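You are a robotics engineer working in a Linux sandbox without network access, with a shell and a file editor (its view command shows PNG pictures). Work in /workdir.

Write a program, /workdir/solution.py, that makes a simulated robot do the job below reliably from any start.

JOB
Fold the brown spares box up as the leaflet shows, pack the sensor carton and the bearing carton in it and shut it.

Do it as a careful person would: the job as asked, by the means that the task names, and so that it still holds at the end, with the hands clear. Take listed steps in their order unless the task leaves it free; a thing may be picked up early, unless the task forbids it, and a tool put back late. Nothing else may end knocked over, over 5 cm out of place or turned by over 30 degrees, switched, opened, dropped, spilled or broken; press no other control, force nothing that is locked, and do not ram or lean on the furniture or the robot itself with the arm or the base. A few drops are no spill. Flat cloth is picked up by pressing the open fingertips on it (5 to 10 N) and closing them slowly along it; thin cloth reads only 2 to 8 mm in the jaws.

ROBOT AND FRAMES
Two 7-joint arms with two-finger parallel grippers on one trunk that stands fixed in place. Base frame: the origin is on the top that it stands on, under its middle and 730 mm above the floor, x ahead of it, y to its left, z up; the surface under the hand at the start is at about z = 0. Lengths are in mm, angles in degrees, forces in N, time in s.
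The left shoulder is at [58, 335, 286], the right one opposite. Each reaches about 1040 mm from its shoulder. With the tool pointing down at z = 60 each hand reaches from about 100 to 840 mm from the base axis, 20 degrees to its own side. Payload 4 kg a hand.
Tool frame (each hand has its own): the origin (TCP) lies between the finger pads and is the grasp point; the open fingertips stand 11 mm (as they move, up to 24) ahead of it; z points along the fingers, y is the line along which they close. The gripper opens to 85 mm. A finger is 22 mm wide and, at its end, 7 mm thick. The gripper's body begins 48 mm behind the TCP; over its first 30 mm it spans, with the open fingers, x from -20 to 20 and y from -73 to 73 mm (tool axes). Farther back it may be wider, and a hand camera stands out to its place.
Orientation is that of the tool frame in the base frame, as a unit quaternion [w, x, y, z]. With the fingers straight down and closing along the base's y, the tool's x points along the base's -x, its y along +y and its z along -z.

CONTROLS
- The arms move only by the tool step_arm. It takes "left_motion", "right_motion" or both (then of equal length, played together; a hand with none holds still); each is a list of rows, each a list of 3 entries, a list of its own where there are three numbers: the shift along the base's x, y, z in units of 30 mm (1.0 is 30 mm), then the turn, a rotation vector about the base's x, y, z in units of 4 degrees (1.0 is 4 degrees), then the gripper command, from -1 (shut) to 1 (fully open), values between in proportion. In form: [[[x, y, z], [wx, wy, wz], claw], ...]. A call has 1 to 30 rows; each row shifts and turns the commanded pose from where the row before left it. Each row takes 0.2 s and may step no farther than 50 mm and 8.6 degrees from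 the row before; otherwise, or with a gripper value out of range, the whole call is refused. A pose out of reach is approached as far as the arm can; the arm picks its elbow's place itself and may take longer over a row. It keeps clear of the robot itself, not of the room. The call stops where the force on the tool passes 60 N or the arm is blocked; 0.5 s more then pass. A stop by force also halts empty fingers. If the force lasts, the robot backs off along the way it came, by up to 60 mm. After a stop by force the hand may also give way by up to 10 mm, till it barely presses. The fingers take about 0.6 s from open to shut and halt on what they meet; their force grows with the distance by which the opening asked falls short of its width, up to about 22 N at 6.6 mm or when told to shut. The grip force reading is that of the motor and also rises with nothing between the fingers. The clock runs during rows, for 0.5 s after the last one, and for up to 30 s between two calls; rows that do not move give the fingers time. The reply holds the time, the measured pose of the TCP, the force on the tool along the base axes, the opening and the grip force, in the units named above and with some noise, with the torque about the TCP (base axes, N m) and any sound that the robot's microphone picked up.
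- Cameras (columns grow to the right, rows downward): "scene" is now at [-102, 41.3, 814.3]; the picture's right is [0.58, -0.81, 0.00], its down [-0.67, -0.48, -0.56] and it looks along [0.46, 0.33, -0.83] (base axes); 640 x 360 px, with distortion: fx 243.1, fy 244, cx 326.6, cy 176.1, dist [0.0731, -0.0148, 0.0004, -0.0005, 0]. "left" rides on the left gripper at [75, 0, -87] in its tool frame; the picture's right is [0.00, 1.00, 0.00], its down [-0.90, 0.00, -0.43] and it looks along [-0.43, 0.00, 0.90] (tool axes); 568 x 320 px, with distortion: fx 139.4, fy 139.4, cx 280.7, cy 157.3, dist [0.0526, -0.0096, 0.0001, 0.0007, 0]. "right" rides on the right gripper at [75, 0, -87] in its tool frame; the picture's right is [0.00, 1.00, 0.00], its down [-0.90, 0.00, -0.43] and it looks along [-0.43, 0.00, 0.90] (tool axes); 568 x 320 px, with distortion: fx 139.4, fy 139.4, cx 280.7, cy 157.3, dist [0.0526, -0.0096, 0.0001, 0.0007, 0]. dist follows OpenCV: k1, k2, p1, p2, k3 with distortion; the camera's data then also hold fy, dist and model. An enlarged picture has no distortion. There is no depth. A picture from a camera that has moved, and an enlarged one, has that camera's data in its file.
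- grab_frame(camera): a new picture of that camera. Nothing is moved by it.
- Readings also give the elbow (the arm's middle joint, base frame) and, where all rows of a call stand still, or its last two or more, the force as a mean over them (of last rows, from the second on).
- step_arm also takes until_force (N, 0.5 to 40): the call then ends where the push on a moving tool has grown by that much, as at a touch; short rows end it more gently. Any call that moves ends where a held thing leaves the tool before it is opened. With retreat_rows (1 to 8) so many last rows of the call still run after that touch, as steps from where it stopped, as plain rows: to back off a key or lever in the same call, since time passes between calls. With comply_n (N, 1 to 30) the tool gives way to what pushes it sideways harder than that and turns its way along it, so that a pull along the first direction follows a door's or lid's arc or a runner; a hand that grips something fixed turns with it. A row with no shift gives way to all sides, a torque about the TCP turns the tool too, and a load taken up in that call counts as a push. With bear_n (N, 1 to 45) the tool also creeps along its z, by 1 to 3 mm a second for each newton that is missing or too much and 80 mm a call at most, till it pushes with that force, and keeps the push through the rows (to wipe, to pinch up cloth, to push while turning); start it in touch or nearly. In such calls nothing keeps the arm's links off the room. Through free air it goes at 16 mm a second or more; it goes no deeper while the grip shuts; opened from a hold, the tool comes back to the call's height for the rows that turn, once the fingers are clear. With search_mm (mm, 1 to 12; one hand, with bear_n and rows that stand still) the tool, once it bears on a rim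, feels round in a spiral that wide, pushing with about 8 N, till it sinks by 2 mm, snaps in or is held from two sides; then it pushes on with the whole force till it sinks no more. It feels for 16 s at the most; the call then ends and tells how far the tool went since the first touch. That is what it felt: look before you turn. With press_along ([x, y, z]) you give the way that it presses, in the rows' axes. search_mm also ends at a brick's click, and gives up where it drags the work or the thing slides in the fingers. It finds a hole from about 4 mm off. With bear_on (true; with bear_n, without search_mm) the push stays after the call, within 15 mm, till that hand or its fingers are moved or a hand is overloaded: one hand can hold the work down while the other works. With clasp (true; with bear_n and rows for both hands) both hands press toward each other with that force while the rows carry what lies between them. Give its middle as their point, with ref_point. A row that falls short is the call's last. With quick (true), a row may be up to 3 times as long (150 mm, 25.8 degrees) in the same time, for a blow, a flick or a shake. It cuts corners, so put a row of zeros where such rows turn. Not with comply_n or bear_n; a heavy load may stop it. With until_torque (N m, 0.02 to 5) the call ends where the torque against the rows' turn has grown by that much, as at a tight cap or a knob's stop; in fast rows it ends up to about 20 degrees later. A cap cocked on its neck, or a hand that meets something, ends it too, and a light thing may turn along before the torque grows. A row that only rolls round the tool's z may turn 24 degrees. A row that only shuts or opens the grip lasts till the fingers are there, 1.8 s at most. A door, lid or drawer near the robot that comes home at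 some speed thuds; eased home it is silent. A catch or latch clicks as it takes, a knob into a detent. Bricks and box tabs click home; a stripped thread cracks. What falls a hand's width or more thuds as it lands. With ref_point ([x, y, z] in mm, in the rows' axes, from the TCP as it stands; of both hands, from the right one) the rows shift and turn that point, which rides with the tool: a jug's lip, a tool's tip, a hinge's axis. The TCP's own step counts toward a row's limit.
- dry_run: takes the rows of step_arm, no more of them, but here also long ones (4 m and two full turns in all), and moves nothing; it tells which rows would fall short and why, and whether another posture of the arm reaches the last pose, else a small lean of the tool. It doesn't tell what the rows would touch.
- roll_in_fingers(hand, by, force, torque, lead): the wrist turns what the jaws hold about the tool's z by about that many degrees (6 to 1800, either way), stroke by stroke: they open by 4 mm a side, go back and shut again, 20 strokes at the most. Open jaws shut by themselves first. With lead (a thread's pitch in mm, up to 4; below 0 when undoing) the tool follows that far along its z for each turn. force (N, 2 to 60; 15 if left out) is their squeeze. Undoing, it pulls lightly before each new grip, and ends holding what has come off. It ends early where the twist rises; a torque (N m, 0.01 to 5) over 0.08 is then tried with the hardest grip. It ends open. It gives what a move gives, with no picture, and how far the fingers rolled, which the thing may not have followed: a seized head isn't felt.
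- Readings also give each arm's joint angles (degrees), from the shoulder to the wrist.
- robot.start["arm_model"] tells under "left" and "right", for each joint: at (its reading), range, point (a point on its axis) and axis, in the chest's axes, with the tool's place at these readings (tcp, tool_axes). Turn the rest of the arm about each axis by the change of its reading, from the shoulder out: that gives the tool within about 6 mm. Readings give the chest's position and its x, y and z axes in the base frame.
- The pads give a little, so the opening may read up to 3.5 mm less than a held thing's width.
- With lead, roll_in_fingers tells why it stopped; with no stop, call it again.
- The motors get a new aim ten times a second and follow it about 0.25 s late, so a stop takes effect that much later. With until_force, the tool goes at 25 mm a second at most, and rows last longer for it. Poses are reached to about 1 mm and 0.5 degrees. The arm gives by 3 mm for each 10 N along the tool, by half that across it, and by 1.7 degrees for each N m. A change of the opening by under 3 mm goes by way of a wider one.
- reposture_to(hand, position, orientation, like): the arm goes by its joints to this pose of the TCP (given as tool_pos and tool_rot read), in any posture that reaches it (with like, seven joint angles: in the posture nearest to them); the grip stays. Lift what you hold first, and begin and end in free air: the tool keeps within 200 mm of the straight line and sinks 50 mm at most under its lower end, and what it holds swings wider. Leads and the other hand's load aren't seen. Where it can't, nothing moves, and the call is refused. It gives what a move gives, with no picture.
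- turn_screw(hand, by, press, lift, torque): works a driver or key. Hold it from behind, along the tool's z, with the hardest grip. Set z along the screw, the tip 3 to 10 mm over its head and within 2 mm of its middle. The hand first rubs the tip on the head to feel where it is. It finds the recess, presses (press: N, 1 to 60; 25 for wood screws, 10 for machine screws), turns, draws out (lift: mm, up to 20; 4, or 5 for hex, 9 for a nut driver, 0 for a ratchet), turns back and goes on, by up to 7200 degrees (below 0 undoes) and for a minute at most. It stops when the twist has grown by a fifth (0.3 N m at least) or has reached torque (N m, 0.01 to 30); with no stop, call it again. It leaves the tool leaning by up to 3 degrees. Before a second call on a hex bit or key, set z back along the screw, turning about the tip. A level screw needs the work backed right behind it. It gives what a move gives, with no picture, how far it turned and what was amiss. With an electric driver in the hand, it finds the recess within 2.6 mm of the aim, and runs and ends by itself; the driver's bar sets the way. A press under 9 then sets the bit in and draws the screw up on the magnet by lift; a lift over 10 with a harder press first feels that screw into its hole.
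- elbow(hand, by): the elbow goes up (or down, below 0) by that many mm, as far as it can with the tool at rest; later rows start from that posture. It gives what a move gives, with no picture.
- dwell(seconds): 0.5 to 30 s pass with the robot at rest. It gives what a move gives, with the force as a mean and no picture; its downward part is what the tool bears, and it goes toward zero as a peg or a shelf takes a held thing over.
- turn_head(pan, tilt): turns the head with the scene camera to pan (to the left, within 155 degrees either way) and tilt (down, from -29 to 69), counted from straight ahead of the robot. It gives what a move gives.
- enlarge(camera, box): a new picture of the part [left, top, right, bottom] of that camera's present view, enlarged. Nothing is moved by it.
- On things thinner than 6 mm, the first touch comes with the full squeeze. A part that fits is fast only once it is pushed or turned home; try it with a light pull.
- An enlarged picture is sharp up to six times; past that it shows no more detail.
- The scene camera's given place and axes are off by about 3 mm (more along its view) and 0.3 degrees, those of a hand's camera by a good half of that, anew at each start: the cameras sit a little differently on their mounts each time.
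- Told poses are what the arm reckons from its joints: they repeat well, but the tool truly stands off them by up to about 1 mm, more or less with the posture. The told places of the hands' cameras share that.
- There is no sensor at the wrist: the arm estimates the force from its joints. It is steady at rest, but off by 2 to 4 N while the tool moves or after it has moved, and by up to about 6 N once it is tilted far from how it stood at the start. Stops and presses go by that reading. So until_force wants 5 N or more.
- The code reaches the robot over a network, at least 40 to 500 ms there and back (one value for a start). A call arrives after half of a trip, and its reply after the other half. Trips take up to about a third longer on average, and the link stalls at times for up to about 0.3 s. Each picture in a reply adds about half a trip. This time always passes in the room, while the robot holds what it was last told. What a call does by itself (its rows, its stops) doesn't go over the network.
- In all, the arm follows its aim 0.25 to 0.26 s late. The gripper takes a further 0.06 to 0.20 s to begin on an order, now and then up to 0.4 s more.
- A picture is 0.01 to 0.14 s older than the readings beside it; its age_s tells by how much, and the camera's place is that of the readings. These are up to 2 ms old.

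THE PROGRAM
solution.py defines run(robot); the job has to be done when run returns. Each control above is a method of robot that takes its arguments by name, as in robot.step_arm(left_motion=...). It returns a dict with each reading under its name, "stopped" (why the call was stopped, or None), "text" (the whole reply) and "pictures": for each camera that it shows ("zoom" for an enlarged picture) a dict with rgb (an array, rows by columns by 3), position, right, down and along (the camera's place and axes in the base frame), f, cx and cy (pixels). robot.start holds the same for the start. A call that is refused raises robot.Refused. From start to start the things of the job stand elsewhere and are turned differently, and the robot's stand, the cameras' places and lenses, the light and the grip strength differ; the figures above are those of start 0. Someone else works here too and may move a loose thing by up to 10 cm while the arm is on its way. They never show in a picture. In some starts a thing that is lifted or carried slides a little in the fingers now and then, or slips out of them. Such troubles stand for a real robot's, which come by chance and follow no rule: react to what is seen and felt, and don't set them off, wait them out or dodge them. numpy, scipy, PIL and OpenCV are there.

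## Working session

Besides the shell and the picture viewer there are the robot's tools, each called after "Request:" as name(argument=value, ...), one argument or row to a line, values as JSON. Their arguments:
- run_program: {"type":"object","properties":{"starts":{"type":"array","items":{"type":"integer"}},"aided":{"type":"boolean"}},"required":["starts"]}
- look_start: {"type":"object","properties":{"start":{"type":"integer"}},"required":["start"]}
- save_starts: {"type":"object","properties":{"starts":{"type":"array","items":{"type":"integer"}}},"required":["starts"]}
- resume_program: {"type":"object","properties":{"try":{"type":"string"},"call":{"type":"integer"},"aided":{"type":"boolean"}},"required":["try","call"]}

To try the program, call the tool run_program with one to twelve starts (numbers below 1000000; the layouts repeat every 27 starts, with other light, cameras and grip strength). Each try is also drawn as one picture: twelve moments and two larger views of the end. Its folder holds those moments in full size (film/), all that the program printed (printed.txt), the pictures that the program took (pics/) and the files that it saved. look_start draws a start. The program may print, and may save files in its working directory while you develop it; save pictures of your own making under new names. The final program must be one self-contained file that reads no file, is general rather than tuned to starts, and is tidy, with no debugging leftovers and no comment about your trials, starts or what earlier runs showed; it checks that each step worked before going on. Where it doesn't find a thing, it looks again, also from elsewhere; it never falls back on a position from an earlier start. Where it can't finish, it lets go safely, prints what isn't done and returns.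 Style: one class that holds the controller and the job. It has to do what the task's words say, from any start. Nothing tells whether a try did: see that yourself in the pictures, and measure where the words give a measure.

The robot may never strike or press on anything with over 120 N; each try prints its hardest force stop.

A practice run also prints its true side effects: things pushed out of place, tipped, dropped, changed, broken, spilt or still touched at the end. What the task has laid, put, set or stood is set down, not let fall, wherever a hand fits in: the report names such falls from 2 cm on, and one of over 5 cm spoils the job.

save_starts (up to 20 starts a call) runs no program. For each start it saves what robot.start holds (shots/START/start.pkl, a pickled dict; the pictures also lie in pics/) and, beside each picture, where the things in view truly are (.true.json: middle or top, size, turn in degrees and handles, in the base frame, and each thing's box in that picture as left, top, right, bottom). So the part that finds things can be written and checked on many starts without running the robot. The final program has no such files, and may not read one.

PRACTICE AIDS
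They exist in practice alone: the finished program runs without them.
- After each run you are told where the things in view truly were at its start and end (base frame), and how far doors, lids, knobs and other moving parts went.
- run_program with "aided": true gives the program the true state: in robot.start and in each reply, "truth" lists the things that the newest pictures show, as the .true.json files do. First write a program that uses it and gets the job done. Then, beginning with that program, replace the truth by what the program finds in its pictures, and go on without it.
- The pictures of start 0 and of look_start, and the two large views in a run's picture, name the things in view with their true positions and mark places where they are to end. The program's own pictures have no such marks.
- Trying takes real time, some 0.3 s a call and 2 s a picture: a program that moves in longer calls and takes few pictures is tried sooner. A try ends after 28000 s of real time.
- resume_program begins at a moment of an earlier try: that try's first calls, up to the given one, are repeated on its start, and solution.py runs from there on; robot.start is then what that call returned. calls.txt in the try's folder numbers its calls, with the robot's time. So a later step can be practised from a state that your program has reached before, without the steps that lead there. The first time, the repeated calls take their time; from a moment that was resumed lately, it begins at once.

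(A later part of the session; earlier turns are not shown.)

Request:
run_program(
  starts=[159,161,162,163,164,165,166,167,168,169,170,171],
)

```text
start 159: the program ran to its end; ended at 780 s after 352 calls; force stops 0; side effects: none; picture: runs/073_start159/film.png
truly, at the start (base frame, mm): brown spares box middle [298.0, 419.0, 2.0], turned 115.0 degrees; sensor carton middle [373.0, 620.0, 10.0], turned 67.0 degrees; brown spares box inside top [297.0, 419.0, 3.0], turned 115.0 degrees; bearing carton middle [174.0, 605.0, 10.0], turned 67.0 degrees; green plug middle [64.0, 791.0, 6.0], turned -90.0 degrees; grey plug middle [109.0, 782.0, 6.0], turned 90.0 degrees; yellow plug middle [154.0, 795.0, 6.0], turned -90.0 degrees; blue plug middle [199.0, 785.0, 6.0], turned -90.0 degrees; orange t-shirt middle [265.0, -102.0, 13.0], its own corners (two of the hem, then the upper outer ends) [[434.0, 63.0, 16.0], [442.0, -277.0, 8.0], [223.0, -230.0, 1.0], [125.0, 86.0, 5.0]], the middle of its top edge [162.0, -194.0, 2.0], 55% lying open; wiring chart middle [-194.0, 985.0, 133.0], turned 90.0 degrees; brown spares box left back ear middle [263.0, 282.0, 2.0], turned to 0.0 degrees (shut 90.0, open 0.0); brown spares box left side middle [345.0, 319.0, 2.0], turned to 0.0 degrees (shut 90.0, open 0.0); brown spares box left lid wing middle [179.0, 254.0, 2.0], turned to 0.0 degrees (shut 90.0, open 0.0); brown spares box left front ear middle [428.0, 359.0, 2.0], turned to -0.0 degrees (shut 90.0, open 0.0)
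truly, at the end (base frame, mm): brown spares box middle [386.0, 257.0, 2.0], turned 106.0 degrees; sensor carton middle [410.0, 263.0, 13.0], turned 106.0 degrees; brown spares box inside top [385.0, 256.0, 3.0], turned 106.0 degrees; bearing carton middle [357.0, 250.0, 13.0], turned -75.0 degrees; brown spares box right lid wing middle [360.0, 333.0, 31.0], turned to 95.2 degrees (shut 90.0, open 0.0); brown spares box right side middle [363.0, 340.0, 25.0], turned to 90.0 degrees (shut 90.0, open 0.0); brown spares box right back ear middle [309.0, 297.0, 25.0], turned to 89.4 degrees (shut 90.0, open 0.0); brown spares box lid middle [379.0, 255.0, 48.0], turned to 93.1 degrees (shut 90.0, open 0.0); brown spares box back wall middle [321.0, 238.0, 25.0], turned to 87.4 degrees (shut 90.0, open 0.0); brown spares box wall top middle [447.0, 274.0, 49.0], turned to 88.2 degrees (shut 90.0, open 0.0); brown spares box lid flap middle [439.0, 272.0, 28.0], turned to 86.5 degrees (shut 90.0, open 0.0); brown spares box inner wall middle [444.0, 273.0, 26.0], turned to 90.9 degrees (shut 90.0, open 0.0); brown spares box front wall middle [451.0, 275.0, 25.0], turned to 89.4 degrees (shut 90.0, open 0.0); brown spares box left lid wing middle [404.0, 179.0, 31.0], turned to 96.9 degrees (shut 90.0, open 0.0); brown spares box left side middle [410.0, 173.0, 25.0], turned to 89.3 degrees (shut 90.0, open 0.0); brown spares box left back ear middle [342.0, 182.0, 25.0], turned to 89.4 degrees (shut 90.0, open 0.0)
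truly, parts that move: brown spares box left back ear turns from 90 (shut) to 0 (open) degrees: 0 at the start, -73.4 to 139.7 on the way, 89.4 at the end; brown spares box left side turns from 90 (shut) to 0 (open) degrees: 0 at the start, -0.1 to 159.2 on the way, 89.3 at the end; brown spares box left lid wing turns from 90 (shut) to 0 (open) degrees: 0 at the start, 0 to 172 on the way, 96.9 at the end; brown spares box left front ear turns from 90 (shut) to 0 (open) degrees: -0 at the start, -73.5 to 149.3 on the way, 89.6 at the end; brown spares box front wall turns from 90 (shut) to 0 (open) degrees: -0 at the start, -0.1 to 90.6 on the way, 89.4 at the end; brown spares box right side turns from 90 (shut) to 0 (open) degrees: 0 at the start, 0 to 159.8 on the way, 90 at the end; brown spares box right front ear turns from 90 (shut) to 0 (open) degrees: -0 at the start, -75.2 to 142.6 on the way, 89.6 at the end; brown spares box wall top turns from 90 (shut) to 0 (open) degrees: -0 at the start, -1.6 to 98.6 on the way, 88.2 at the end
The box is folded, packed and shut.

start 161: the program ran to its end; ended at 681 s after 348 calls; force stops 0; side effects: none; picture: runs/073_start161/film.png
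truly, at the start (base frame, mm): brown spares box middle [245.0, 416.0, 2.0], turned 79.0 degrees; sensor carton middle [368.0, 609.0, 10.0], turned -178.0 degrees; brown spares box inside top [244.0, 416.0, 3.0], turned 79.0 degrees; bearing carton middle [191.0, 590.0, 10.0], turned -96.0 degrees; blue plug middle [199.0, 785.0, 6.0], turned -90.0 degrees; yellow plug middle [154.0, 795.0, 6.0], turned -90.0 degrees; grey plug middle [109.0, 782.0, 6.0], turned 90.0 degrees; green plug middle [64.0, 791.0, 6.0], turned -90.0 degrees; orange t-shirt middle [265.0, -102.0, 13.0], its own corners (two of the hem, then the upper outer ends) [[434.0, 63.0, 16.0], [442.0, -277.0, 8.0], [223.0, -230.0, 1.0], [125.0, 86.0, 5.0]], the middle of its top edge [162.0, -194.0, 2.0], 55% lying open; brown spares box right back ear middle [179.0, 541.0, 2.0], turned to 0.0 degrees (shut 90.0, open 0.0); brown spares box right lid wing middle [90.0, 548.0, 2.0], turned to 0.0 degrees (shut 90.0, open 0.0); brown spares box right side middle [267.0, 524.0, 2.0], turned to 0.0 degrees (shut 90.0, open 0.0); brown spares box left front ear middle [315.0, 290.0, 2.0], turned to -0.0 degrees (shut 90.0, open 0.0); brown spares box right front ear middle [358.0, 506.0, 2.0], turned to -0.0 degrees (shut 90.0, open 0.0); brown spares box left side middle [224.0, 308.0, 2.0], turned to 0.0 degrees (shut 90.0, open 0.0); brown spares box back wall middle [157.0, 433.0, 2.0], turned to -0.0 degrees (shut 90.0, open 0.0)
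truly, at the end (base frame, mm): brown spares box middle [392.0, 256.0, 2.0], turned 105.0 degrees; sensor carton middle [415.0, 262.0, 13.0], turned 105.0 degrees; brown spares box inside top [390.0, 256.0, 3.0], turned 105.0 degrees; bearing carton middle [364.0, 248.0, 13.0], turned -75.0 degrees; brown spares box right lid wing middle [366.0, 333.0, 30.0], turned to 94.1 degrees (shut 90.0, open 0.0); brown spares box right side middle [368.0, 340.0, 25.0], turned to 90.2 degrees (shut 90.0, open 0.0); brown spares box right back ear middle [314.0, 297.0, 25.0], turned to 89.4 degrees (shut 90.0, open 0.0); brown spares box lid middle [385.0, 254.0, 48.0], turned to 93.3 degrees (shut 90.0, open 0.0); brown spares box back wall middle [326.0, 238.0, 25.0], turned to 87.4 degrees (shut 90.0, open 0.0); brown spares box wall top middle [453.0, 273.0, 49.0], turned to 90.2 degrees (shut 90.0, open 0.0); brown spares box lid flap middle [445.0, 271.0, 28.0], turned to 86.3 degrees (shut 90.0, open 0.0); brown spares box inner wall middle [449.0, 272.0, 25.0], turned to 89.0 degrees (shut 90.0, open 0.0); brown spares box front wall middle [456.0, 274.0, 25.0], turned to 89.4 degrees (shut 90.0, open 0.0); brown spares box left lid wing middle [409.0, 178.0, 30.0], turned to 96.4 degrees (shut 90.0, open 0.0); brown spares box left side middle [415.0, 173.0, 25.0], turned to 89.3 degrees (shut 90.0, open 0.0); brown spares box left back ear middle [346.0, 181.0, 25.0], turned to 89.4 degrees (shut 90.0, open 0.0)
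truly, parts that move: brown spares box right back ear turns from 90 (shut) to 0 (open) degrees: 0 at the start, -75.6 to 151.6 on the way, 89.4 at the end; brown spares box right lid wing turns from 90 (shut) to 0 (open) degrees: 0 at the start, 0 to 160.8 on the way, 94.1 at the end; brown spares box right side turns from 90 (shut) to 0 (open) degrees: 0 at the start, 0 to 159.9 on the way, 90.2 at the end; brown spares box left front ear turns from 90 (shut) to 0 (open) degrees: -0 at the start, -72.6 to 139.5 on the way, 89.6 at the end; brown spares box right front ear turns from 90 (shut) to 0 (open) degrees: -0 at the start, -75.6 to 146.1 on the way, 89.6 at the end; brown spares box left side turns from 90 (shut) to 0 (open) degrees: 0 at the start, -0.1 to 159 on the way, 89.3 at the end; brown spares box back wall turns from 90 (shut) to 0 (open) degrees: -0 at the start, -0.2 to 90.6 on the way, 87.4 at the end; brown spares box front wall turns from 90 (shut) to 0 (open) degrees: -0 at the start, -0 to 90.7 on the way, 89.4 at the end
The box is folded, packed and shut.

start 162: the program ran to its end; ended at 771 s after 372 calls; force stops 0; side effects: none; picture: runs/073_start162/film.png
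truly, at the start (base frame, mm): brown spares box middle [349.0, 406.0, 2.0], turned 110.0 degrees; sensor carton middle [360.0, 631.0, 10.0], turned 164.0 degrees; brown spares box inside top [347.0, 406.0, 3.0], turned 110.0 degrees; bearing carton middle [250.0, 593.0, 10.0], turned -62.0 degrees; brown spares box right front ear middle [398.0, 541.0, 2.0], turned to -0.0 degrees (shut 90.0, open 0.0); brown spares box right side middle [311.0, 510.0, 2.0], turned to 0.0 degrees (shut 90.0, open 0.0); brown spares box inner wall middle [484.0, 455.0, 2.0], turned to -0.0 degrees (shut 90.0, open 0.0); brown spares box wall top middle [459.0, 446.0, 2.0], turned to -0.0 degrees (shut 90.0, open 0.0); brown spares box front wall middle [434.0, 437.0, 2.0], turned to -0.0 degrees (shut 90.0, open 0.0); orange t-shirt middle [265.0, -102.0, 13.0], its own corners (two of the hem, then the upper outer ends) [[434.0, 63.0, 16.0], [442.0, -277.0, 8.0], [223.0, -230.0, 1.0], [125.0, 86.0, 5.0]], the middle of its top edge [162.0, -194.0, 2.0], 55% lying open; brown spares box right back ear middle [227.0, 479.0, 2.0], turned to 0.0 degrees (shut 90.0, open 0.0); brown spares box left back ear middle [302.0, 272.0, 2.0], turned to 0.0 degrees (shut 90.0, open 0.0); blue plug middle [199.0, 785.0, 6.0], turned -90.0 degrees; brown spares box left side middle [387.0, 303.0, 2.0], turned to 0.0 degrees (shut 90.0, open 0.0); brown spares box left lid wing middle [216.0, 252.0, 2.0], turned to 0.0 degrees (shut 90.0, open 0.0); yellow plug middle [154.0, 795.0, 6.0], turned -90.0 degrees
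truly, at the end (base frame, mm): brown spares box middle [388.0, 258.0, 2.0], turned 106.0 degrees; sensor carton middle [410.0, 263.0, 13.0], turned 105.0 degrees; brown spares box inside top [387.0, 257.0, 3.0], turned 106.0 degrees; bearing carton middle [363.0, 249.0, 13.0], turned -74.0 degrees; brown spares box right lid wing middle [362.0, 334.0, 32.0], turned to 94.6 degrees (shut 90.0, open 0.0); brown spares box right side middle [365.0, 341.0, 25.0], turned to 90.0 degrees (shut 90.0, open 0.0); brown spares box right back ear middle [311.0, 298.0, 25.0], turned to 89.4 degrees (shut 90.0, open 0.0); brown spares box lid middle [382.0, 256.0, 49.0], turned to 92.0 degrees (shut 90.0, open 0.0); brown spares box back wall middle [323.0, 239.0, 25.0], turned to 87.3 degrees (shut 90.0, open 0.0); brown spares box wall top middle [450.0, 275.0, 49.0], turned to 89.0 degrees (shut 90.0, open 0.0); brown spares box lid flap middle [442.0, 273.0, 31.0], turned to 87.5 degrees (shut 90.0, open 0.0); brown spares box inner wall middle [446.0, 274.0, 26.0], turned to 90.2 degrees (shut 90.0, open 0.0); brown spares box front wall middle [453.0, 276.0, 25.0], turned to 89.4 degrees (shut 90.0, open 0.0); brown spares box left lid wing middle [406.0, 180.0, 32.0], turned to 96.9 degrees (shut 90.0, open 0.0); brown spares box left side middle [412.0, 174.0, 25.0], turned to 89.2 degrees (shut 90.0, open 0.0); brown spares box left back ear middle [344.0, 182.0, 25.0], turned to 89.4 degrees (shut 90.0, open 0.0)
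truly, parts that move: brown spares box right front ear turns from 90 (shut) to 0 (open) degrees: -0 at the start, -75.4 to 146.1 on the way, 89.6 at the end; brown spares box right side turns from 90 (shut) to 0 (open) degrees: 0 at the start, 0 to 159.8 on the way, 90 at the end; brown spares box inner wall turns from 90 (shut) to 0 (open) degrees: -0 at the start, -0.6 to 109.7 on the way, 90.2 at the end; brown spares box wall top turns from 90 (shut) to 0 (open) degrees: -0 at the start, -0.7 to 98.5 on the way, 89 at the end; brown spares box front wall turns from 90 (shut) to 0 (open) degrees: -0 at the start, -0 to 90.6 on the way, 89.4 at the end; brown spares box right back ear turns from 90 (shut) to 0 (open) degrees: 0 at the start, -75.3 to 148.9 on the way, 89.4 at the end; brown spares box left back ear turns from 90 (shut) to 0 (open) degrees: 0 at the start, -71.9 to 140.2 on the way, 89.4 at the end; brown spares box left side turns from 90 (shut) to 0 (open) degrees: 0 at the start, 0 to 158.7 on the way, 89.2 at the end
The box is folded, packed and shut.

start 163: the program ran to its end; ended at 621 s after 346 calls; force stops 0; side effects: none; picture: runs/073_start163/film.png
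truly, at the start (base frame, mm): brown spares box middle [325.0, 319.0, 2.0], turned 103.0 degrees; sensor carton middle [428.0, 523.0, 10.0], turned -90.0 degrees; brown spares box inside top [323.0, 318.0, 3.0], turned 103.0 degrees; bearing carton middle [224.0, 538.0, 10.0], turned -60.0 degrees; blue plug middle [199.0, 685.0, 6.0], turned -90.0 degrees; yellow plug middle [154.0, 695.0, 6.0], turned -90.0 degrees; grey plug middle [109.0, 682.0, 6.0], turned 90.0 degrees; green plug middle [64.0, 691.0, 6.0], turned -90.0 degrees; brown spares box left side middle [350.0, 211.0, 2.0], turned to 0.0 degrees (shut 90.0, open 0.0); brown spares box left back ear middle [263.0, 191.0, 2.0], turned to 0.0 degrees (shut 90.0, open 0.0); orange t-shirt middle [265.0, -202.0, 13.0], its own corners (two of the hem, then the upper outer ends) [[434.0, -37.0, 16.0], [442.0, -377.0, 8.0], [223.0, -330.0, 1.0], [125.0, -14.0, 5.0]], the middle of its top edge [162.0, -294.0, 2.0], 55% lying open; brown spares box left front ear middle [440.0, 233.0, 2.0], turned to -0.0 degrees (shut 90.0, open 0.0); brown spares box left lid wing middle [174.0, 181.0, 2.0], turned to 0.0 degrees (shut 90.0, open 0.0)
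truly, at the end (base frame, mm): brown spares box middle [392.0, 254.0, 2.0], turned 106.0 degrees; sensor carton middle [415.0, 261.0, 13.0], turned -75.0 degrees; brown spares box inside top [390.0, 254.0, 3.0], turned 106.0 degrees; bearing carton middle [364.0, 248.0, 13.0], turned -76.0 degrees; brown spares box right lid wing middle [366.0, 331.0, 30.0], turned to 93.9 degrees (shut 90.0, open 0.0); brown spares box right side middle [368.0, 337.0, 25.0], turned to 90.7 degrees (shut 90.0, open 0.0); brown spares box right back ear middle [315.0, 295.0, 25.0], turned to 89.4 degrees (shut 90.0, open 0.0); brown spares box lid middle [385.0, 252.0, 47.0], turned to 93.5 degrees (shut 90.0, open 0.0); brown spares box back wall middle [327.0, 236.0, 25.0], turned to 87.4 degrees (shut 90.0, open 0.0); brown spares box wall top middle [453.0, 272.0, 49.0], turned to 85.6 degrees (shut 90.0, open 0.0); brown spares box lid flap middle [445.0, 269.0, 27.0], turned to 86.1 degrees (shut 90.0, open 0.0); brown spares box inner wall middle [449.0, 271.0, 26.0], turned to 93.5 degrees (shut 90.0, open 0.0); brown spares box front wall middle [456.0, 273.0, 25.0], turned to 89.4 degrees (shut 90.0, open 0.0); brown spares box left lid wing middle [409.0, 176.0, 30.0], turned to 96.4 degrees (shut 90.0, open 0.0); brown spares box left side middle [416.0, 171.0, 25.0], turned to 89.4 degrees (shut 90.0, open 0.0); brown spares box left back ear middle [347.0, 179.0, 25.0], turned to 89.4 degrees (shut 90.0, open 0.0)
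truly, parts that move: brown spares box left side turns from 90 (shut) to 0 (open) degrees: 0 at the start, 0 to 159.1 on the way, 89.4 at the end; brown spares box left back ear turns from 90 (shut) to 0 (open) degrees: 0 at the start, -73 to 142.1 on the way, 89.4 at the end; brown spares box left front ear turns from 90 (shut) to 0 (open) degrees: -0 at the start, -73.1 to 141.7 on the way, 89.6 at the end; brown spares box left lid wing turns from 90 (shut) to 0 (open) degrees: 0 at the start, 0 to 172 on the way, 96.4 at the end; brown spares box right side turns from 90 (shut) to 0 (open) degrees: 0 at the start, 0 to 160 on the way, 90.7 at the end; brown spares box right front ear turns from 90 (shut) to 0 (open) degrees: -0 at the start, -75.8 to 141.1 on the way, 89.6 at the end; brown spares box right back ear turns from 90 (shut) to 0 (open) degrees: 0 at the start, -75.7 to 151.4 on the way, 89.4 at the end; brown spares box front wall turns from 90 (shut) to 0 (open) degrees: -0 at the start, -0 to 90.8 on the way, 89.4 at the end
The box is folded, packed and shut.

start 164: the program ran to its end; ended at 601 s after 330 calls; force stops 0; side effects: none; picture: runs/073_start164/film.png
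truly, at the start (base frame, mm): brown spares box middle [311.0, 401.0, 2.0], turned 97.0 degrees; sensor carton middle [291.0, 626.0, 10.0], turned 7.0 degrees; brown spares box inside top [309.0, 401.0, 3.0], turned 97.0 degrees; bearing carton middle [135.0, 612.0, 10.0], turned 130.0 degrees; green plug middle [64.0, 791.0, 6.0], turned -90.0 degrees; grey plug middle [109.0, 782.0, 6.0], turned 90.0 degrees; yellow plug middle [154.0, 795.0, 6.0], turned -90.0 degrees; blue plug middle [199.0, 785.0, 6.0], turned -90.0 degrees; brown spares box left front ear middle [415.0, 302.0, 2.0], turned to -0.0 degrees (shut 90.0, open 0.0); brown spares box left side middle [324.0, 292.0, 2.0], turned to 0.0 degrees (shut 90.0, open 0.0); orange t-shirt middle [265.0, -102.0, 13.0], its own corners (two of the hem, then the upper outer ends) [[434.0, 63.0, 16.0], [442.0, -277.0, 8.0], [223.0, -230.0, 1.0], [125.0, 86.0, 5.0]], the middle of its top edge [162.0, -194.0, 2.0], 55% lying open; wiring chart middle [-194.0, 985.0, 133.0], turned 90.0 degrees; brown spares box left back ear middle [234.0, 281.0, 2.0], turned to 0.0 degrees (shut 90.0, open 0.0); brown spares box wall top middle [427.0, 414.0, 2.0], turned to -0.0 degrees (shut 90.0, open 0.0); brown spares box front wall middle [401.0, 411.0, 2.0], turned to -0.0 degrees (shut 90.0, open 0.0); brown spares box inner wall middle [454.0, 417.0, 2.0], turned to -0.0 degrees (shut 90.0, open 0.0)
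truly, at the end (base frame, mm): brown spares box middle [391.0, 259.0, 2.0], turned 105.0 degrees; sensor carton middle [416.0, 265.0, 13.0], turned -75.0 degrees; brown spares box inside top [389.0, 258.0, 3.0], turned 105.0 degrees; bearing carton middle [364.0, 251.0, 13.0], turned 104.0 degrees; brown spares box right lid wing middle [366.0, 335.0, 31.0], turned to 94.4 degrees (shut 90.0, open 0.0); brown spares box right side middle [368.0, 342.0, 25.0], turned to 90.6 degrees (shut 90.0, open 0.0); brown spares box right back ear middle [314.0, 300.0, 25.0], turned to 89.4 degrees (shut 90.0, open 0.0); brown spares box lid middle [384.0, 257.0, 48.0], turned to 92.8 degrees (shut 90.0, open 0.0); brown spares box back wall middle [326.0, 241.0, 25.0], turned to 87.3 degrees (shut 90.0, open 0.0); brown spares box wall top middle [452.0, 276.0, 49.0], turned to 87.1 degrees (shut 90.0, open 0.0); brown spares box lid flap middle [444.0, 273.0, 29.0], turned to 86.8 degrees (shut 90.0, open 0.0); brown spares box inner wall middle [449.0, 275.0, 26.0], turned to 92.0 degrees (shut 90.0, open 0.0); brown spares box front wall middle [456.0, 277.0, 25.0], turned to 89.4 degrees (shut 90.0, open 0.0); brown spares box left lid wing middle [408.0, 180.0, 31.0], turned to 96.3 degrees (shut 90.0, open 0.0); brown spares box left side middle [414.0, 175.0, 25.0], turned to 89.2 degrees (shut 90.0, open 0.0); brown spares box left back ear middle [346.0, 184.0, 25.0], turned to 89.4 degrees (shut 90.0, open 0.0)
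truly, parts that move: brown spares box left front ear turns from 90 (shut) to 0 (open) degrees: -0 at the start, -73.1 to 143.7 on the way, 89.6 at the end; brown spares box left side turns from 90 (shut) to 0 (open) degrees: 0 at the start, -0.1 to 159.1 on the way, 89.2 at the end; brown spares box left back ear turns from 90 (shut) to 0 (open) degrees: 0 at the start, -73.1 to 143.6 on the way, 89.4 at the end; brown spares box wall top turns from 90 (shut) to 0 (open) degrees: -0 at the start, -0.9 to 98.7 on the way, 87.1 at the end; brown spares box front wall turns from 90 (shut) to 0 (open) degrees: -0 at the start, -0.1 to 90.7 on the way, 89.4 at the end; brown spares box inner wall turns from 90 (shut) to 0 (open) degrees: -0 at the start, -0.7 to 109.2 on the way, 92 at the end; brown spares box right side turns from 90 (shut) to 0 (open) degrees: 0 at the start, 0 to 159.7 on the way, 90.6 at the end; brown spares box right front ear turns from 90 (shut) to 0 (open) degrees: -0 at the start, -74.9 to 137.8 on the way, 89.6 at the end
The box is folded, packed and shut.

start 165: the program ran to its end; ended at 682 s after 335 calls; force stops 0; side effects: none; picture: runs/073_start165/film.png
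truly, at the start (base frame, mm): brown spares box middle [284.0, 398.0, 2.0], turned 126.0 degrees; sensor carton middle [299.0, 611.0, 10.0], turned -108.0 degrees; brown spares box inside top [282.0, 397.0, 3.0], turned 126.0 degrees; bearing carton middle [203.0, 598.0, 10.0], turned 17.0 degrees; orange t-shirt middle [265.0, -102.0, 13.0], its own corners (two of the hem, then the upper outer ends) [[434.0, 63.0, 16.0], [442.0, -277.0, 8.0], [223.0, -230.0, 1.0], [125.0, 86.0, 5.0]], the middle of its top edge [162.0, -194.0, 2.0], 55% lying open; blue plug middle [199.0, 785.0, 6.0], turned -90.0 degrees; yellow plug middle [154.0, 795.0, 6.0], turned -90.0 degrees; grey plug middle [109.0, 782.0, 6.0], turned 90.0 degrees; green plug middle [64.0, 791.0, 6.0], turned -90.0 degrees; brown spares box left back ear middle [276.0, 256.0, 2.0], turned to 0.0 degrees (shut 90.0, open 0.0); brown spares box left lid wing middle [198.0, 212.0, 2.0], turned to 0.0 degrees (shut 90.0, open 0.0); brown spares box left side middle [348.0, 308.0, 2.0], turned to 0.0 degrees (shut 90.0, open 0.0); brown spares box right front ear middle [294.0, 541.0, 2.0], turned to -0.0 degrees (shut 90.0, open 0.0); brown spares box left front ear middle [423.0, 363.0, 2.0], turned to -0.0 degrees (shut 90.0, open 0.0); brown spares box right side middle [219.0, 487.0, 2.0], turned to 0.0 degrees (shut 90.0, open 0.0); brown spares box lid middle [142.0, 295.0, 2.0], turned to -0.0 degrees (shut 90.0, open 0.0)
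truly, at the end (base frame, mm): brown spares box middle [391.0, 259.0, 2.0], turned 105.0 degrees; sensor carton middle [412.0, 262.0, 13.0], turned -76.0 degrees; brown spares box inside top [389.0, 258.0, 3.0], turned 105.0 degrees; bearing carton middle [365.0, 250.0, 13.0], turned -76.0 degrees; brown spares box right lid wing middle [365.0, 335.0, 31.0], turned to 95.0 degrees (shut 90.0, open 0.0); brown spares box right side middle [368.0, 342.0, 25.0], turned to 90.1 degrees (shut 90.0, open 0.0); brown spares box right back ear middle [314.0, 300.0, 25.0], turned to 89.4 degrees (shut 90.0, open 0.0); brown spares box lid middle [384.0, 257.0, 48.0], turned to 93.0 degrees (shut 90.0, open 0.0); brown spares box back wall middle [325.0, 241.0, 25.0], turned to 87.4 degrees (shut 90.0, open 0.0); brown spares box wall top middle [452.0, 275.0, 49.0], turned to 90.7 degrees (shut 90.0, open 0.0); brown spares box lid flap middle [444.0, 273.0, 29.0], turned to 86.6 degrees (shut 90.0, open 0.0); brown spares box inner wall middle [448.0, 274.0, 25.0], turned to 88.4 degrees (shut 90.0, open 0.0); brown spares box front wall middle [455.0, 276.0, 25.0], turned to 89.4 degrees (shut 90.0, open 0.0); brown spares box left lid wing middle [407.0, 180.0, 31.0], turned to 96.2 degrees (shut 90.0, open 0.0); brown spares box left side middle [413.0, 175.0, 25.0], turned to 89.4 degrees (shut 90.0, open 0.0); brown spares box left back ear middle [345.0, 184.0, 25.0], turned to 89.4 degrees (shut 90.0, open 0.0)
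truly, parts that move: brown spares box left back ear turns from 90 (shut) to 0 (open) degrees: 0 at the start, -73.7 to 141.7 on the way, 89.4 at the end; brown spares box left lid wing turns from 90 (shut) to 0 (open) degrees: 0 at the start, 0 to 172 on the way, 96.2 at the end; brown spares box left side turns from 90 (shut) to 0 (open) degrees: 0 at the start, 0 to 159.3 on the way, 89.4 at the end; brown spares box right front ear turns from 90 (shut) to 0 (open) degrees: -0 at the start, -75.7 to 143.2 on the way, 89.6 at the end; brown spares box left front ear turns from 90 (shut) to 0 (open) degrees: -0 at the start, -73.7 to 144.3 on the way, 89.6 at the end; brown spares box right side turns from 90 (shut) to 0 (open) degrees: 0 at the start, 0 to 159.9 on the way, 90.1 at the end; brown spares box lid turns from 90 (shut) to 0 (open) degrees: -0 at the start, -1.8 to 93 on the way, 93 at the end; brown spares box front wall turns from 90 (shut) to 0 (open) degrees: -0 at the start, -0 to 90.6 on the way, 89.4 at the end
The box is folded, packed and shut.

start 166: the program ran to its end; ended at 651 s after 340 calls; force stops 0; side effects: none; picture: runs/073_start166/film.png
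truly, at the start (base frame, mm): brown spares box middle [266.0, 344.0, 2.0], turned 97.0 degrees; sensor carton middle [407.0, 539.0, 10.0], turned 15.0 degrees; brown spares box inside top [265.0, 344.0, 3.0], turned 97.0 degrees; bearing carton middle [196.0, 549.0, 10.0], turned -25.0 degrees; yellow plug middle [204.0, 745.0, 6.0], turned -90.0 degrees; blue plug middle [249.0, 735.0, 6.0], turned -90.0 degrees; grey plug middle [159.0, 732.0, 6.0], turned 90.0 degrees; green plug middle [114.0, 741.0, 6.0], turned -90.0 degrees; brown spares box left front ear middle [372.0, 247.0, 2.0], turned to -0.0 degrees (shut 90.0, open 0.0); orange t-shirt middle [315.0, -152.0, 13.0], its own corners (two of the hem, then the upper outer ends) [[484.0, 13.0, 16.0], [492.0, -327.0, 8.0], [273.0, -280.0, 1.0], [175.0, 36.0, 5.0]], the middle of its top edge [212.0, -244.0, 2.0], 55% lying open; brown spares box left side middle [281.0, 235.0, 2.0], turned to 0.0 degrees (shut 90.0, open 0.0); brown spares box left back ear middle [192.0, 224.0, 2.0], turned to 0.0 degrees (shut 90.0, open 0.0); wiring chart middle [-145.0, 935.0, 133.0], turned 90.0 degrees; brown spares box right side middle [252.0, 453.0, 2.0], turned to 0.0 degrees (shut 90.0, open 0.0); brown spares box right back ear middle [163.0, 442.0, 2.0], turned to 0.0 degrees (shut 90.0, open 0.0); brown spares box right front ear middle [344.0, 465.0, 2.0], turned to -0.0 degrees (shut 90.0, open 0.0)
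truly, at the end (base frame, mm): brown spares box middle [392.0, 258.0, 2.0], turned 105.0 degrees; sensor carton middle [412.0, 263.0, 13.0], turned -76.0 degrees; brown spares box inside top [390.0, 257.0, 3.0], turned 105.0 degrees; bearing carton middle [363.0, 249.0, 13.0], turned -75.0 degrees; brown spares box right lid wing middle [366.0, 334.0, 30.0], turned to 94.6 degrees (shut 90.0, open 0.0); brown spares box right side middle [369.0, 341.0, 25.0], turned to 90.4 degrees (shut 90.0, open 0.0); brown spares box right back ear middle [315.0, 299.0, 25.0], turned to 89.4 degrees (shut 90.0, open 0.0); brown spares box lid middle [385.0, 256.0, 48.0], turned to 93.4 degrees (shut 90.0, open 0.0); brown spares box back wall middle [327.0, 240.0, 25.0], turned to 87.4 degrees (shut 90.0, open 0.0); brown spares box wall top middle [453.0, 274.0, 49.0], turned to 85.8 degrees (shut 90.0, open 0.0); brown spares box lid flap middle [445.0, 272.0, 28.0], turned to 86.2 degrees (shut 90.0, open 0.0); brown spares box inner wall middle [449.0, 273.0, 26.0], turned to 93.3 degrees (shut 90.0, open 0.0); brown spares box front wall middle [456.0, 275.0, 25.0], turned to 89.4 degrees (shut 90.0, open 0.0); brown spares box left lid wing middle [409.0, 179.0, 30.0], turned to 96.4 degrees (shut 90.0, open 0.0); brown spares box left side middle [415.0, 174.0, 25.0], turned to 89.3 degrees (shut 90.0, open 0.0); brown spares box left back ear middle [346.0, 183.0, 25.0], turned to 89.4 degrees (shut 90.0, open 0.0)
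truly, parts that move: brown spares box left front ear turns from 90 (shut) to 0 (open) degrees: -0 at the start, -73.1 to 150.4 on the way, 89.6 at the end; brown spares box left side turns from 90 (shut) to 0 (open) degrees: 0 at the start, 0 to 159.1 on the way, 89.3 at the end; brown spares box left back ear turns from 90 (shut) to 0 (open) degrees: 0 at the start, -73 to 141.6 on the way, 89.4 at the end; brown spares box right side turns from 90 (shut) to 0 (open) degrees: 0 at the start, 0 to 159.7 on the way, 90.4 at the end; brown spares box right back ear turns from 90 (shut) to 0 (open) degrees: 0 at the start, -74.8 to 148.9 on the way, 89.4 at the end; brown spares box right front ear turns from 90 (shut) to 0 (open) degrees: -0 at the start, -74.9 to 141.7 on the way, 89.6 at the end; brown spares box front wall turns from 90 (shut) to 0 (open) degrees: -0 at the start, -0 to 90.7 on the way, 89.4 at the end; brown spares box wall top turns from 90 (shut) to 0 (open) degrees: -0 at the start, -0.2 to 98.5 on the way, 85.8 at the end
The box is folded, packed and shut.

start 167: the program ran to its end; ended at 691 s after 346 calls; force stops 0; side effects: none; picture: runs/073_start167/film.png
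truly, at the start (base frame, mm): brown spares box middle [358.0, 335.0, 2.0], turned 70.0 degrees; sensor carton middle [413.0, 555.0, 10.0], turned -152.0 degrees; brown spares box inside top [356.0, 336.0, 3.0], turned 70.0 degrees; bearing carton middle [215.0, 561.0, 10.0], turned 70.0 degrees; yellow plug middle [204.0, 745.0, 6.0], turned -90.0 degrees; blue plug middle [249.0, 735.0, 6.0], turned -90.0 degrees; grey plug middle [159.0, 732.0, 6.0], turned 90.0 degrees; green plug middle [114.0, 741.0, 6.0], turned -90.0 degrees; orange t-shirt middle [315.0, -152.0, 13.0], its own corners (two of the hem, then the upper outer ends) [[484.0, 14.0, 16.0], [492.0, -327.0, 8.0], [273.0, -280.0, 1.0], [175.0, 36.0, 5.0]], the middle of its top edge [212.0, -244.0, 2.0], 55% lying open; brown spares box left front ear middle [407.0, 200.0, 2.0], turned to -0.0 degrees (shut 90.0, open 0.0); brown spares box right lid wing middle [225.0, 490.0, 2.0], turned to 0.0 degrees (shut 90.0, open 0.0); brown spares box left side middle [320.0, 232.0, 2.0], turned to 0.0 degrees (shut 90.0, open 0.0); wiring chart middle [-145.0, 935.0, 133.0], turned 90.0 degrees; brown spares box right back ear middle [311.0, 469.0, 2.0], turned to 0.0 degrees (shut 90.0, open 0.0); brown spares box left back ear middle [236.0, 263.0, 2.0], turned to 0.0 degrees (shut 90.0, open 0.0); brown spares box wall top middle [468.0, 295.0, 2.0], turned to -0.0 degrees (shut 90.0, open 0.0)
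truly, at the end (base frame, mm): brown spares box middle [389.0, 257.0, 2.0], turned 105.0 degrees; sensor carton middle [409.0, 262.0, 13.0], turned 104.0 degrees; brown spares box inside top [388.0, 256.0, 3.0], turned 105.0 degrees; bearing carton middle [360.0, 249.0, 13.0], turned 104.0 degrees; brown spares box right lid wing middle [365.0, 334.0, 30.0], turned to 94.7 degrees (shut 90.0, open 0.0); brown spares box right side middle [367.0, 340.0, 25.0], turned to 90.5 degrees (shut 90.0, open 0.0); brown spares box right back ear middle [313.0, 299.0, 25.0], turned to 89.4 degrees (shut 90.0, open 0.0); brown spares box lid middle [383.0, 255.0, 48.0], turned to 93.1 degrees (shut 90.0, open 0.0); brown spares box back wall middle [324.0, 240.0, 25.0], turned to 87.4 degrees (shut 90.0, open 0.0); brown spares box wall top middle [451.0, 273.0, 49.0], turned to 87.6 degrees (shut 90.0, open 0.0); brown spares box lid flap middle [443.0, 271.0, 28.0], turned to 86.5 degrees (shut 90.0, open 0.0); brown spares box inner wall middle [447.0, 272.0, 26.0], turned to 91.6 degrees (shut 90.0, open 0.0); brown spares box front wall middle [454.0, 274.0, 25.0], turned to 89.4 degrees (shut 90.0, open 0.0); brown spares box left lid wing middle [406.0, 179.0, 31.0], turned to 96.9 degrees (shut 90.0, open 0.0); brown spares box left side middle [412.0, 173.0, 25.0], turned to 89.3 degrees (shut 90.0, open 0.0); brown spares box left back ear middle [343.0, 182.0, 25.0], turned to 89.4 degrees (shut 90.0, open 0.0)
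truly, parts that move: brown spares box left front ear turns from 90 (shut) to 0 (open) degrees: -0 at the start, -72.4 to 143.9 on the way, 89.6 at the end; brown spares box right lid wing turns from 90 (shut) to 0 (open) degrees: 0 at the start, 0 to 161.6 on the way, 94.7 at the end; brown spares box left side turns from 90 (shut) to 0 (open) degrees: 0 at the start, 0 to 158.9 on the way, 89.3 at the end; brown spares box right back ear turns from 90 (shut) to 0 (open) degrees: 0 at the start, -74.1 to 149.2 on the way, 89.4 at the end; brown spares box left back ear turns from 90 (shut) to 0 (open) degrees: 0 at the start, -72.4 to 142.1 on the way, 89.4 at the end; brown spares box wall top turns from 90 (shut) to 0 (open) degrees: -0 at the start, -0.8 to 98.7 on the way, 87.6 at the end; brown spares box right side turns from 90 (shut) to 0 (open) degrees: 0 at the start, 0 to 159.4 on the way, 90.5 at the end; brown spares box back wall turns from 90 (shut) to 0 (open) degrees: -0 at the start, -0.2 to 90.5 on the way, 87.4 at the end
The box is folded, packed and shut.

start 168: the program ran to its end; ended at 657 s after 337 calls; force stops 0; side effects: none; picture: runs/073_start168/film.png
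truly, at the start (base frame, mm): brown spares box middle [238.0, 401.0, 2.0], turned 69.0 degrees; sensor carton middle [311.0, 572.0, 10.0], turned 21.0 degrees; brown spares box inside top [236.0, 402.0, 3.0], turned 69.0 degrees; bearing carton middle [226.0, 608.0, 10.0], turned -111.0 degrees; blue plug middle [199.0, 785.0, 6.0], turned -90.0 degrees; yellow plug middle [154.0, 795.0, 6.0], turned -90.0 degrees; grey plug middle [109.0, 782.0, 6.0], turned 90.0 degrees; orange t-shirt middle [265.0, -102.0, 13.0], its own corners (two of the hem, then the upper outer ends) [[434.0, 63.0, 16.0], [442.0, -277.0, 8.0], [223.0, -230.0, 1.0], [125.0, 86.0, 5.0]], the middle of its top edge [162.0, -194.0, 2.0], 55% lying open; green plug middle [64.0, 791.0, 6.0], turned -90.0 degrees; brown spares box left front ear middle [285.0, 265.0, 2.0], turned to -0.0 degrees (shut 90.0, open 0.0); brown spares box right lid wing middle [107.0, 558.0, 2.0], turned to 0.0 degrees (shut 90.0, open 0.0); brown spares box right back ear middle [194.0, 536.0, 2.0], turned to 0.0 degrees (shut 90.0, open 0.0); brown spares box right side middle [277.0, 504.0, 2.0], turned to 0.0 degrees (shut 90.0, open 0.0); brown spares box inner wall middle [372.0, 350.0, 2.0], turned to 0.0 degrees (shut 90.0, open 0.0); brown spares box left side middle [198.0, 298.0, 2.0], turned to 0.0 degrees (shut 90.0, open 0.0); brown spares box wall top middle [347.0, 359.0, 2.0], turned to -0.0 degrees (shut 90.0, open 0.0)
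truly, at the end (base frame, mm): brown spares box middle [392.0, 258.0, 2.0], turned 105.0 degrees; sensor carton middle [420.0, 263.0, 13.0], turned -75.0 degrees; brown spares box inside top [390.0, 258.0, 3.0], turned 105.0 degrees; bearing carton middle [365.0, 248.0, 13.0], turned -76.0 degrees; brown spares box right lid wing middle [366.0, 335.0, 29.0], turned to 94.8 degrees (shut 90.0, open 0.0); brown spares box right side middle [369.0, 341.0, 25.0], turned to 90.7 degrees (shut 90.0, open 0.0); brown spares box right back ear middle [315.0, 299.0, 25.0], turned to 89.4 degrees (shut 90.0, open 0.0); brown spares box lid middle [385.0, 256.0, 47.0], turned to 94.0 degrees (shut 90.0, open 0.0); brown spares box back wall middle [327.0, 240.0, 25.0], turned to 87.4 degrees (shut 90.0, open 0.0); brown spares box wall top middle [453.0, 275.0, 49.0], turned to 86.4 degrees (shut 90.0, open 0.0); brown spares box lid flap middle [445.0, 273.0, 26.0], turned to 85.7 degrees (shut 90.0, open 0.0); brown spares box inner wall middle [449.0, 274.0, 26.0], turned to 92.7 degrees (shut 90.0, open 0.0); brown spares box front wall middle [456.0, 276.0, 25.0], turned to 89.4 degrees (shut 90.0, open 0.0); brown spares box left lid wing middle [409.0, 180.0, 30.0], turned to 96.5 degrees (shut 90.0, open 0.0); brown spares box left side middle [415.0, 175.0, 25.0], turned to 89.4 degrees (shut 90.0, open 0.0); brown spares box left back ear middle [347.0, 183.0, 25.0], turned to 89.4 degrees (shut 90.0, open 0.0)
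truly, parts that move: brown spares box left front ear turns from 90 (shut) to 0 (open) degrees: -0 at the start, -73.4 to 144.4 on the way, 89.6 at the end; brown spares box right lid wing turns from 90 (shut) to 0 (open) degrees: 0 at the start, 0 to 161.7 on the way, 94.8 at the end; brown spares box right back ear turns from 90 (shut) to 0 (open) degrees: 0 at the start, -74.8 to 151.6 on the way, 89.4 at the end; brown spares box right side turns from 90 (shut) to 0 (open) degrees: 0 at the start, 0 to 159.6 on the way, 90.7 at the end; brown spares box inner wall turns from 90 (shut) to 0 (open) degrees: 0 at the start, -1.4 to 108.6 on the way, 92.7 at the end; brown spares box left side turns from 90 (shut) to 0 (open) degrees: 0 at the start, 0 to 159.2 on the way, 89.4 at the end; brown spares box wall top turns from 90 (shut) to 0 (open) degrees: -0 at the start, -1.7 to 98.7 on the way, 86.4 at the end; brown spares box right front ear turns from 90 (shut) to 0 (open) degrees: -0 at the start, -74.8 to 136.2 on the way, 89.6 at the end
The box is folded, packed and shut.

start 169: the program ran to its end; ended at 720 s after 398 calls; force stops 0; side effects: none; picture: runs/073_start169/film.png
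truly, at the start (base frame, mm): brown spares box middle [224.0, 334.0, 2.0], turned -123.0 degrees; sensor carton middle [122.0, 617.0, 10.0], turned 106.0 degrees; brown spares box inside top [226.0, 333.0, 3.0], turned -123.0 degrees; bearing carton middle [314.0, 647.0, 10.0], turned -158.0 degrees; brown spares box right lid wing middle [321.0, 153.0, 2.0], turned to 0.0 degrees (shut 90.0, open 0.0); green plug middle [64.0, 791.0, 6.0], turned -90.0 degrees; grey plug middle [109.0, 782.0, 6.0], turned 90.0 degrees; yellow plug middle [154.0, 795.0, 6.0], turned -90.0 degrees; brown spares box lid flap middle [440.0, 195.0, 2.0], turned to 0.0 degrees (shut 90.0, open 0.0); orange t-shirt middle [265.0, -102.0, 13.0], its own corners (two of the hem, then the upper outer ends) [[434.0, 63.0, 16.0], [442.0, -277.0, 8.0], [223.0, -230.0, 1.0], [125.0, 86.0, 5.0]], the middle of its top edge [162.0, -194.0, 2.0], 55% lying open; blue plug middle [199.0, 785.0, 6.0], turned -90.0 degrees; brown spares box lid middle [372.0, 239.0, 2.0], turned to -0.0 degrees (shut 90.0, open 0.0); brown spares box right back ear middle [240.0, 193.0, 2.0], turned to 0.0 degrees (shut 90.0, open 0.0); brown spares box back wall middle [300.0, 285.0, 2.0], turned to -0.0 degrees (shut 90.0, open 0.0); brown spares box left lid wing middle [428.0, 321.0, 2.0], turned to 0.0 degrees (shut 90.0, open 0.0); wiring chart middle [-194.0, 985.0, 133.0], turned 90.0 degrees
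truly, at the end (base frame, mm): brown spares box middle [391.0, 258.0, 2.0], turned 106.0 degrees; sensor carton middle [415.0, 262.0, 13.0], turned 106.0 degrees; brown spares box inside top [389.0, 257.0, 3.0], turned 106.0 degrees; bearing carton middle [364.0, 247.0, 13.0], turned 105.0 degrees; brown spares box right lid wing middle [365.0, 334.0, 31.0], turned to 95.2 degrees (shut 90.0, open 0.0); brown spares box right side middle [368.0, 341.0, 25.0], turned to 90.4 degrees (shut 90.0, open 0.0); brown spares box right back ear middle [314.0, 298.0, 25.0], turned to 89.4 degrees (shut 90.0, open 0.0); brown spares box lid middle [384.0, 256.0, 49.0], turned to 92.3 degrees (shut 90.0, open 0.0); brown spares box back wall middle [326.0, 239.0, 25.0], turned to 87.3 degrees (shut 90.0, open 0.0); brown spares box wall top middle [452.0, 275.0, 49.0], turned to 86.9 degrees (shut 90.0, open 0.0); brown spares box lid flap middle [444.0, 272.0, 30.0], turned to 87.2 degrees (shut 90.0, open 0.0); brown spares box inner wall middle [448.0, 274.0, 26.0], turned to 92.2 degrees (shut 90.0, open 0.0); brown spares box front wall middle [455.0, 276.0, 25.0], turned to 89.4 degrees (shut 90.0, open 0.0); brown spares box left lid wing middle [408.0, 179.0, 32.0], turned to 96.7 degrees (shut 90.0, open 0.0); brown spares box left side middle [414.0, 174.0, 25.0], turned to 89.1 degrees (shut 90.0, open 0.0); brown spares box left back ear middle [346.0, 182.0, 25.0], turned to 89.4 degrees (shut 90.0, open 0.0)
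truly, parts that move: brown spares box right lid wing turns from 90 (shut) to 0 (open) degrees: 0 at the start, 0 to 162.6 on the way, 95.2 at the end; brown spares box lid flap turns from 90 (shut) to 0 (open) degrees: 0 at the start, 0 to 116 on the way, 87.2 at the end; brown spares box lid turns from 90 (shut) to 0 (open) degrees: -0 at the start, -1.8 to 92.3 on the way, 92.3 at the end; brown spares box right back ear turns from 90 (shut) to 0 (open) degrees: 0 at the start, -76 to 148.1 on the way, 89.4 at the end; brown spares box back wall turns from 90 (shut) to 0 (open) degrees: -0 at the start, -0.3 to 90.6 on the way, 87.3 at the end; brown spares box left lid wing turns from 90 (shut) to 0 (open) degrees: 0 at the start, 0 to 172 on the way, 96.7 at the end; brown spares box left side turns from 90 (shut) to 0 (open) degrees: 0 at the start, 0 to 159.3 on the way, 89.1 at the end; brown spares box left back ear turns from 90 (shut) to 0 (open) degrees: 0 at the start, -73.7 to 143.4 on the way, 89.4 at the end
The box is folded, packed and shut.

start 170: the program ran to its end; ended at 755 s after 368 calls; force stops 0; side effects: none; picture: runs/073_start170/film.png
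truly, at the start (base frame, mm): brown spares box middle [385.0, 344.0, 2.0], turned -173.0 degrees; sensor carton middle [445.0, 574.0, 10.0], turned 24.0 degrees; brown spares box inside top [385.0, 342.0, 3.0], turned -173.0 degrees; bearing carton middle [247.0, 550.0, 10.0], turned 144.0 degrees; brown spares box lid flap middle [416.0, 90.0, 2.0], turned to 0.0 degrees (shut 90.0, open 0.0); brown spares box right lid wing middle [308.0, 155.0, 2.0], turned to 0.0 degrees (shut 90.0, open 0.0); brown spares box lid middle [406.0, 170.0, 2.0], turned to -0.0 degrees (shut 90.0, open 0.0); brown spares box left front ear middle [483.0, 449.0, 2.0], turned to -0.0 degrees (shut 90.0, open 0.0); brown spares box inner wall middle [367.0, 486.0, 2.0], turned to 0.0 degrees (shut 90.0, open 0.0); brown spares box wall top middle [371.0, 460.0, 2.0], turned to -0.0 degrees (shut 90.0, open 0.0); brown spares box front wall middle [374.0, 433.0, 2.0], turned to -0.0 degrees (shut 90.0, open 0.0); brown spares box left lid wing middle [505.0, 179.0, 2.0], turned to 0.0 degrees (shut 90.0, open 0.0); orange t-shirt middle [315.0, -152.0, 13.0], its own corners (two of the hem, then the upper outer ends) [[484.0, 13.0, 16.0], [492.0, -327.0, 8.0], [273.0, -280.0, 1.0], [175.0, 36.0, 5.0]], the middle of its top edge [212.0, -244.0, 2.0], 55% lying open; brown spares box back wall middle [396.0, 254.0, 2.0], turned to -0.0 degrees (shut 90.0, open 0.0); brown spares box right back ear middle [287.0, 241.0, 2.0], turned to 0.0 degrees (shut 90.0, open 0.0); brown spares box left side middle [494.0, 357.0, 2.0], turned to -0.0 degrees (shut 90.0, open 0.0)
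truly, at the end (base frame, mm): brown spares box middle [392.0, 258.0, 2.0], turned 106.0 degrees; sensor carton middle [414.0, 264.0, 13.0], turned -75.0 degrees; brown spares box inside top [391.0, 257.0, 3.0], turned 106.0 degrees; bearing carton middle [362.0, 247.0, 13.0], turned 105.0 degrees; brown spares box right lid wing middle [366.0, 334.0, 30.0], turned to 94.6 degrees (shut 90.0, open 0.0); brown spares box right side middle [368.0, 340.0, 25.0], turned to 90.6 degrees (shut 90.0, open 0.0); brown spares box right back ear middle [315.0, 297.0, 25.0], turned to 89.4 degrees (shut 90.0, open 0.0); brown spares box lid middle [385.0, 256.0, 48.0], turned to 93.1 degrees (shut 90.0, open 0.0); brown spares box back wall middle [327.0, 239.0, 25.0], turned to 87.3 degrees (shut 90.0, open 0.0); brown spares box wall top middle [453.0, 275.0, 49.0], turned to 88.0 degrees (shut 90.0, open 0.0); brown spares box lid flap middle [445.0, 273.0, 28.0], turned to 86.5 degrees (shut 90.0, open 0.0); brown spares box inner wall middle [450.0, 274.0, 26.0], turned to 91.2 degrees (shut 90.0, open 0.0); brown spares box front wall middle [457.0, 276.0, 25.0], turned to 89.4 degrees (shut 90.0, open 0.0); brown spares box left lid wing middle [410.0, 179.0, 31.0], turned to 96.3 degrees (shut 90.0, open 0.0); brown spares box left side middle [416.0, 174.0, 25.0], turned to 89.3 degrees (shut 90.0, open 0.0); brown spares box left back ear middle [348.0, 182.0, 25.0], turned to 89.4 degrees (shut 90.0, open 0.0)
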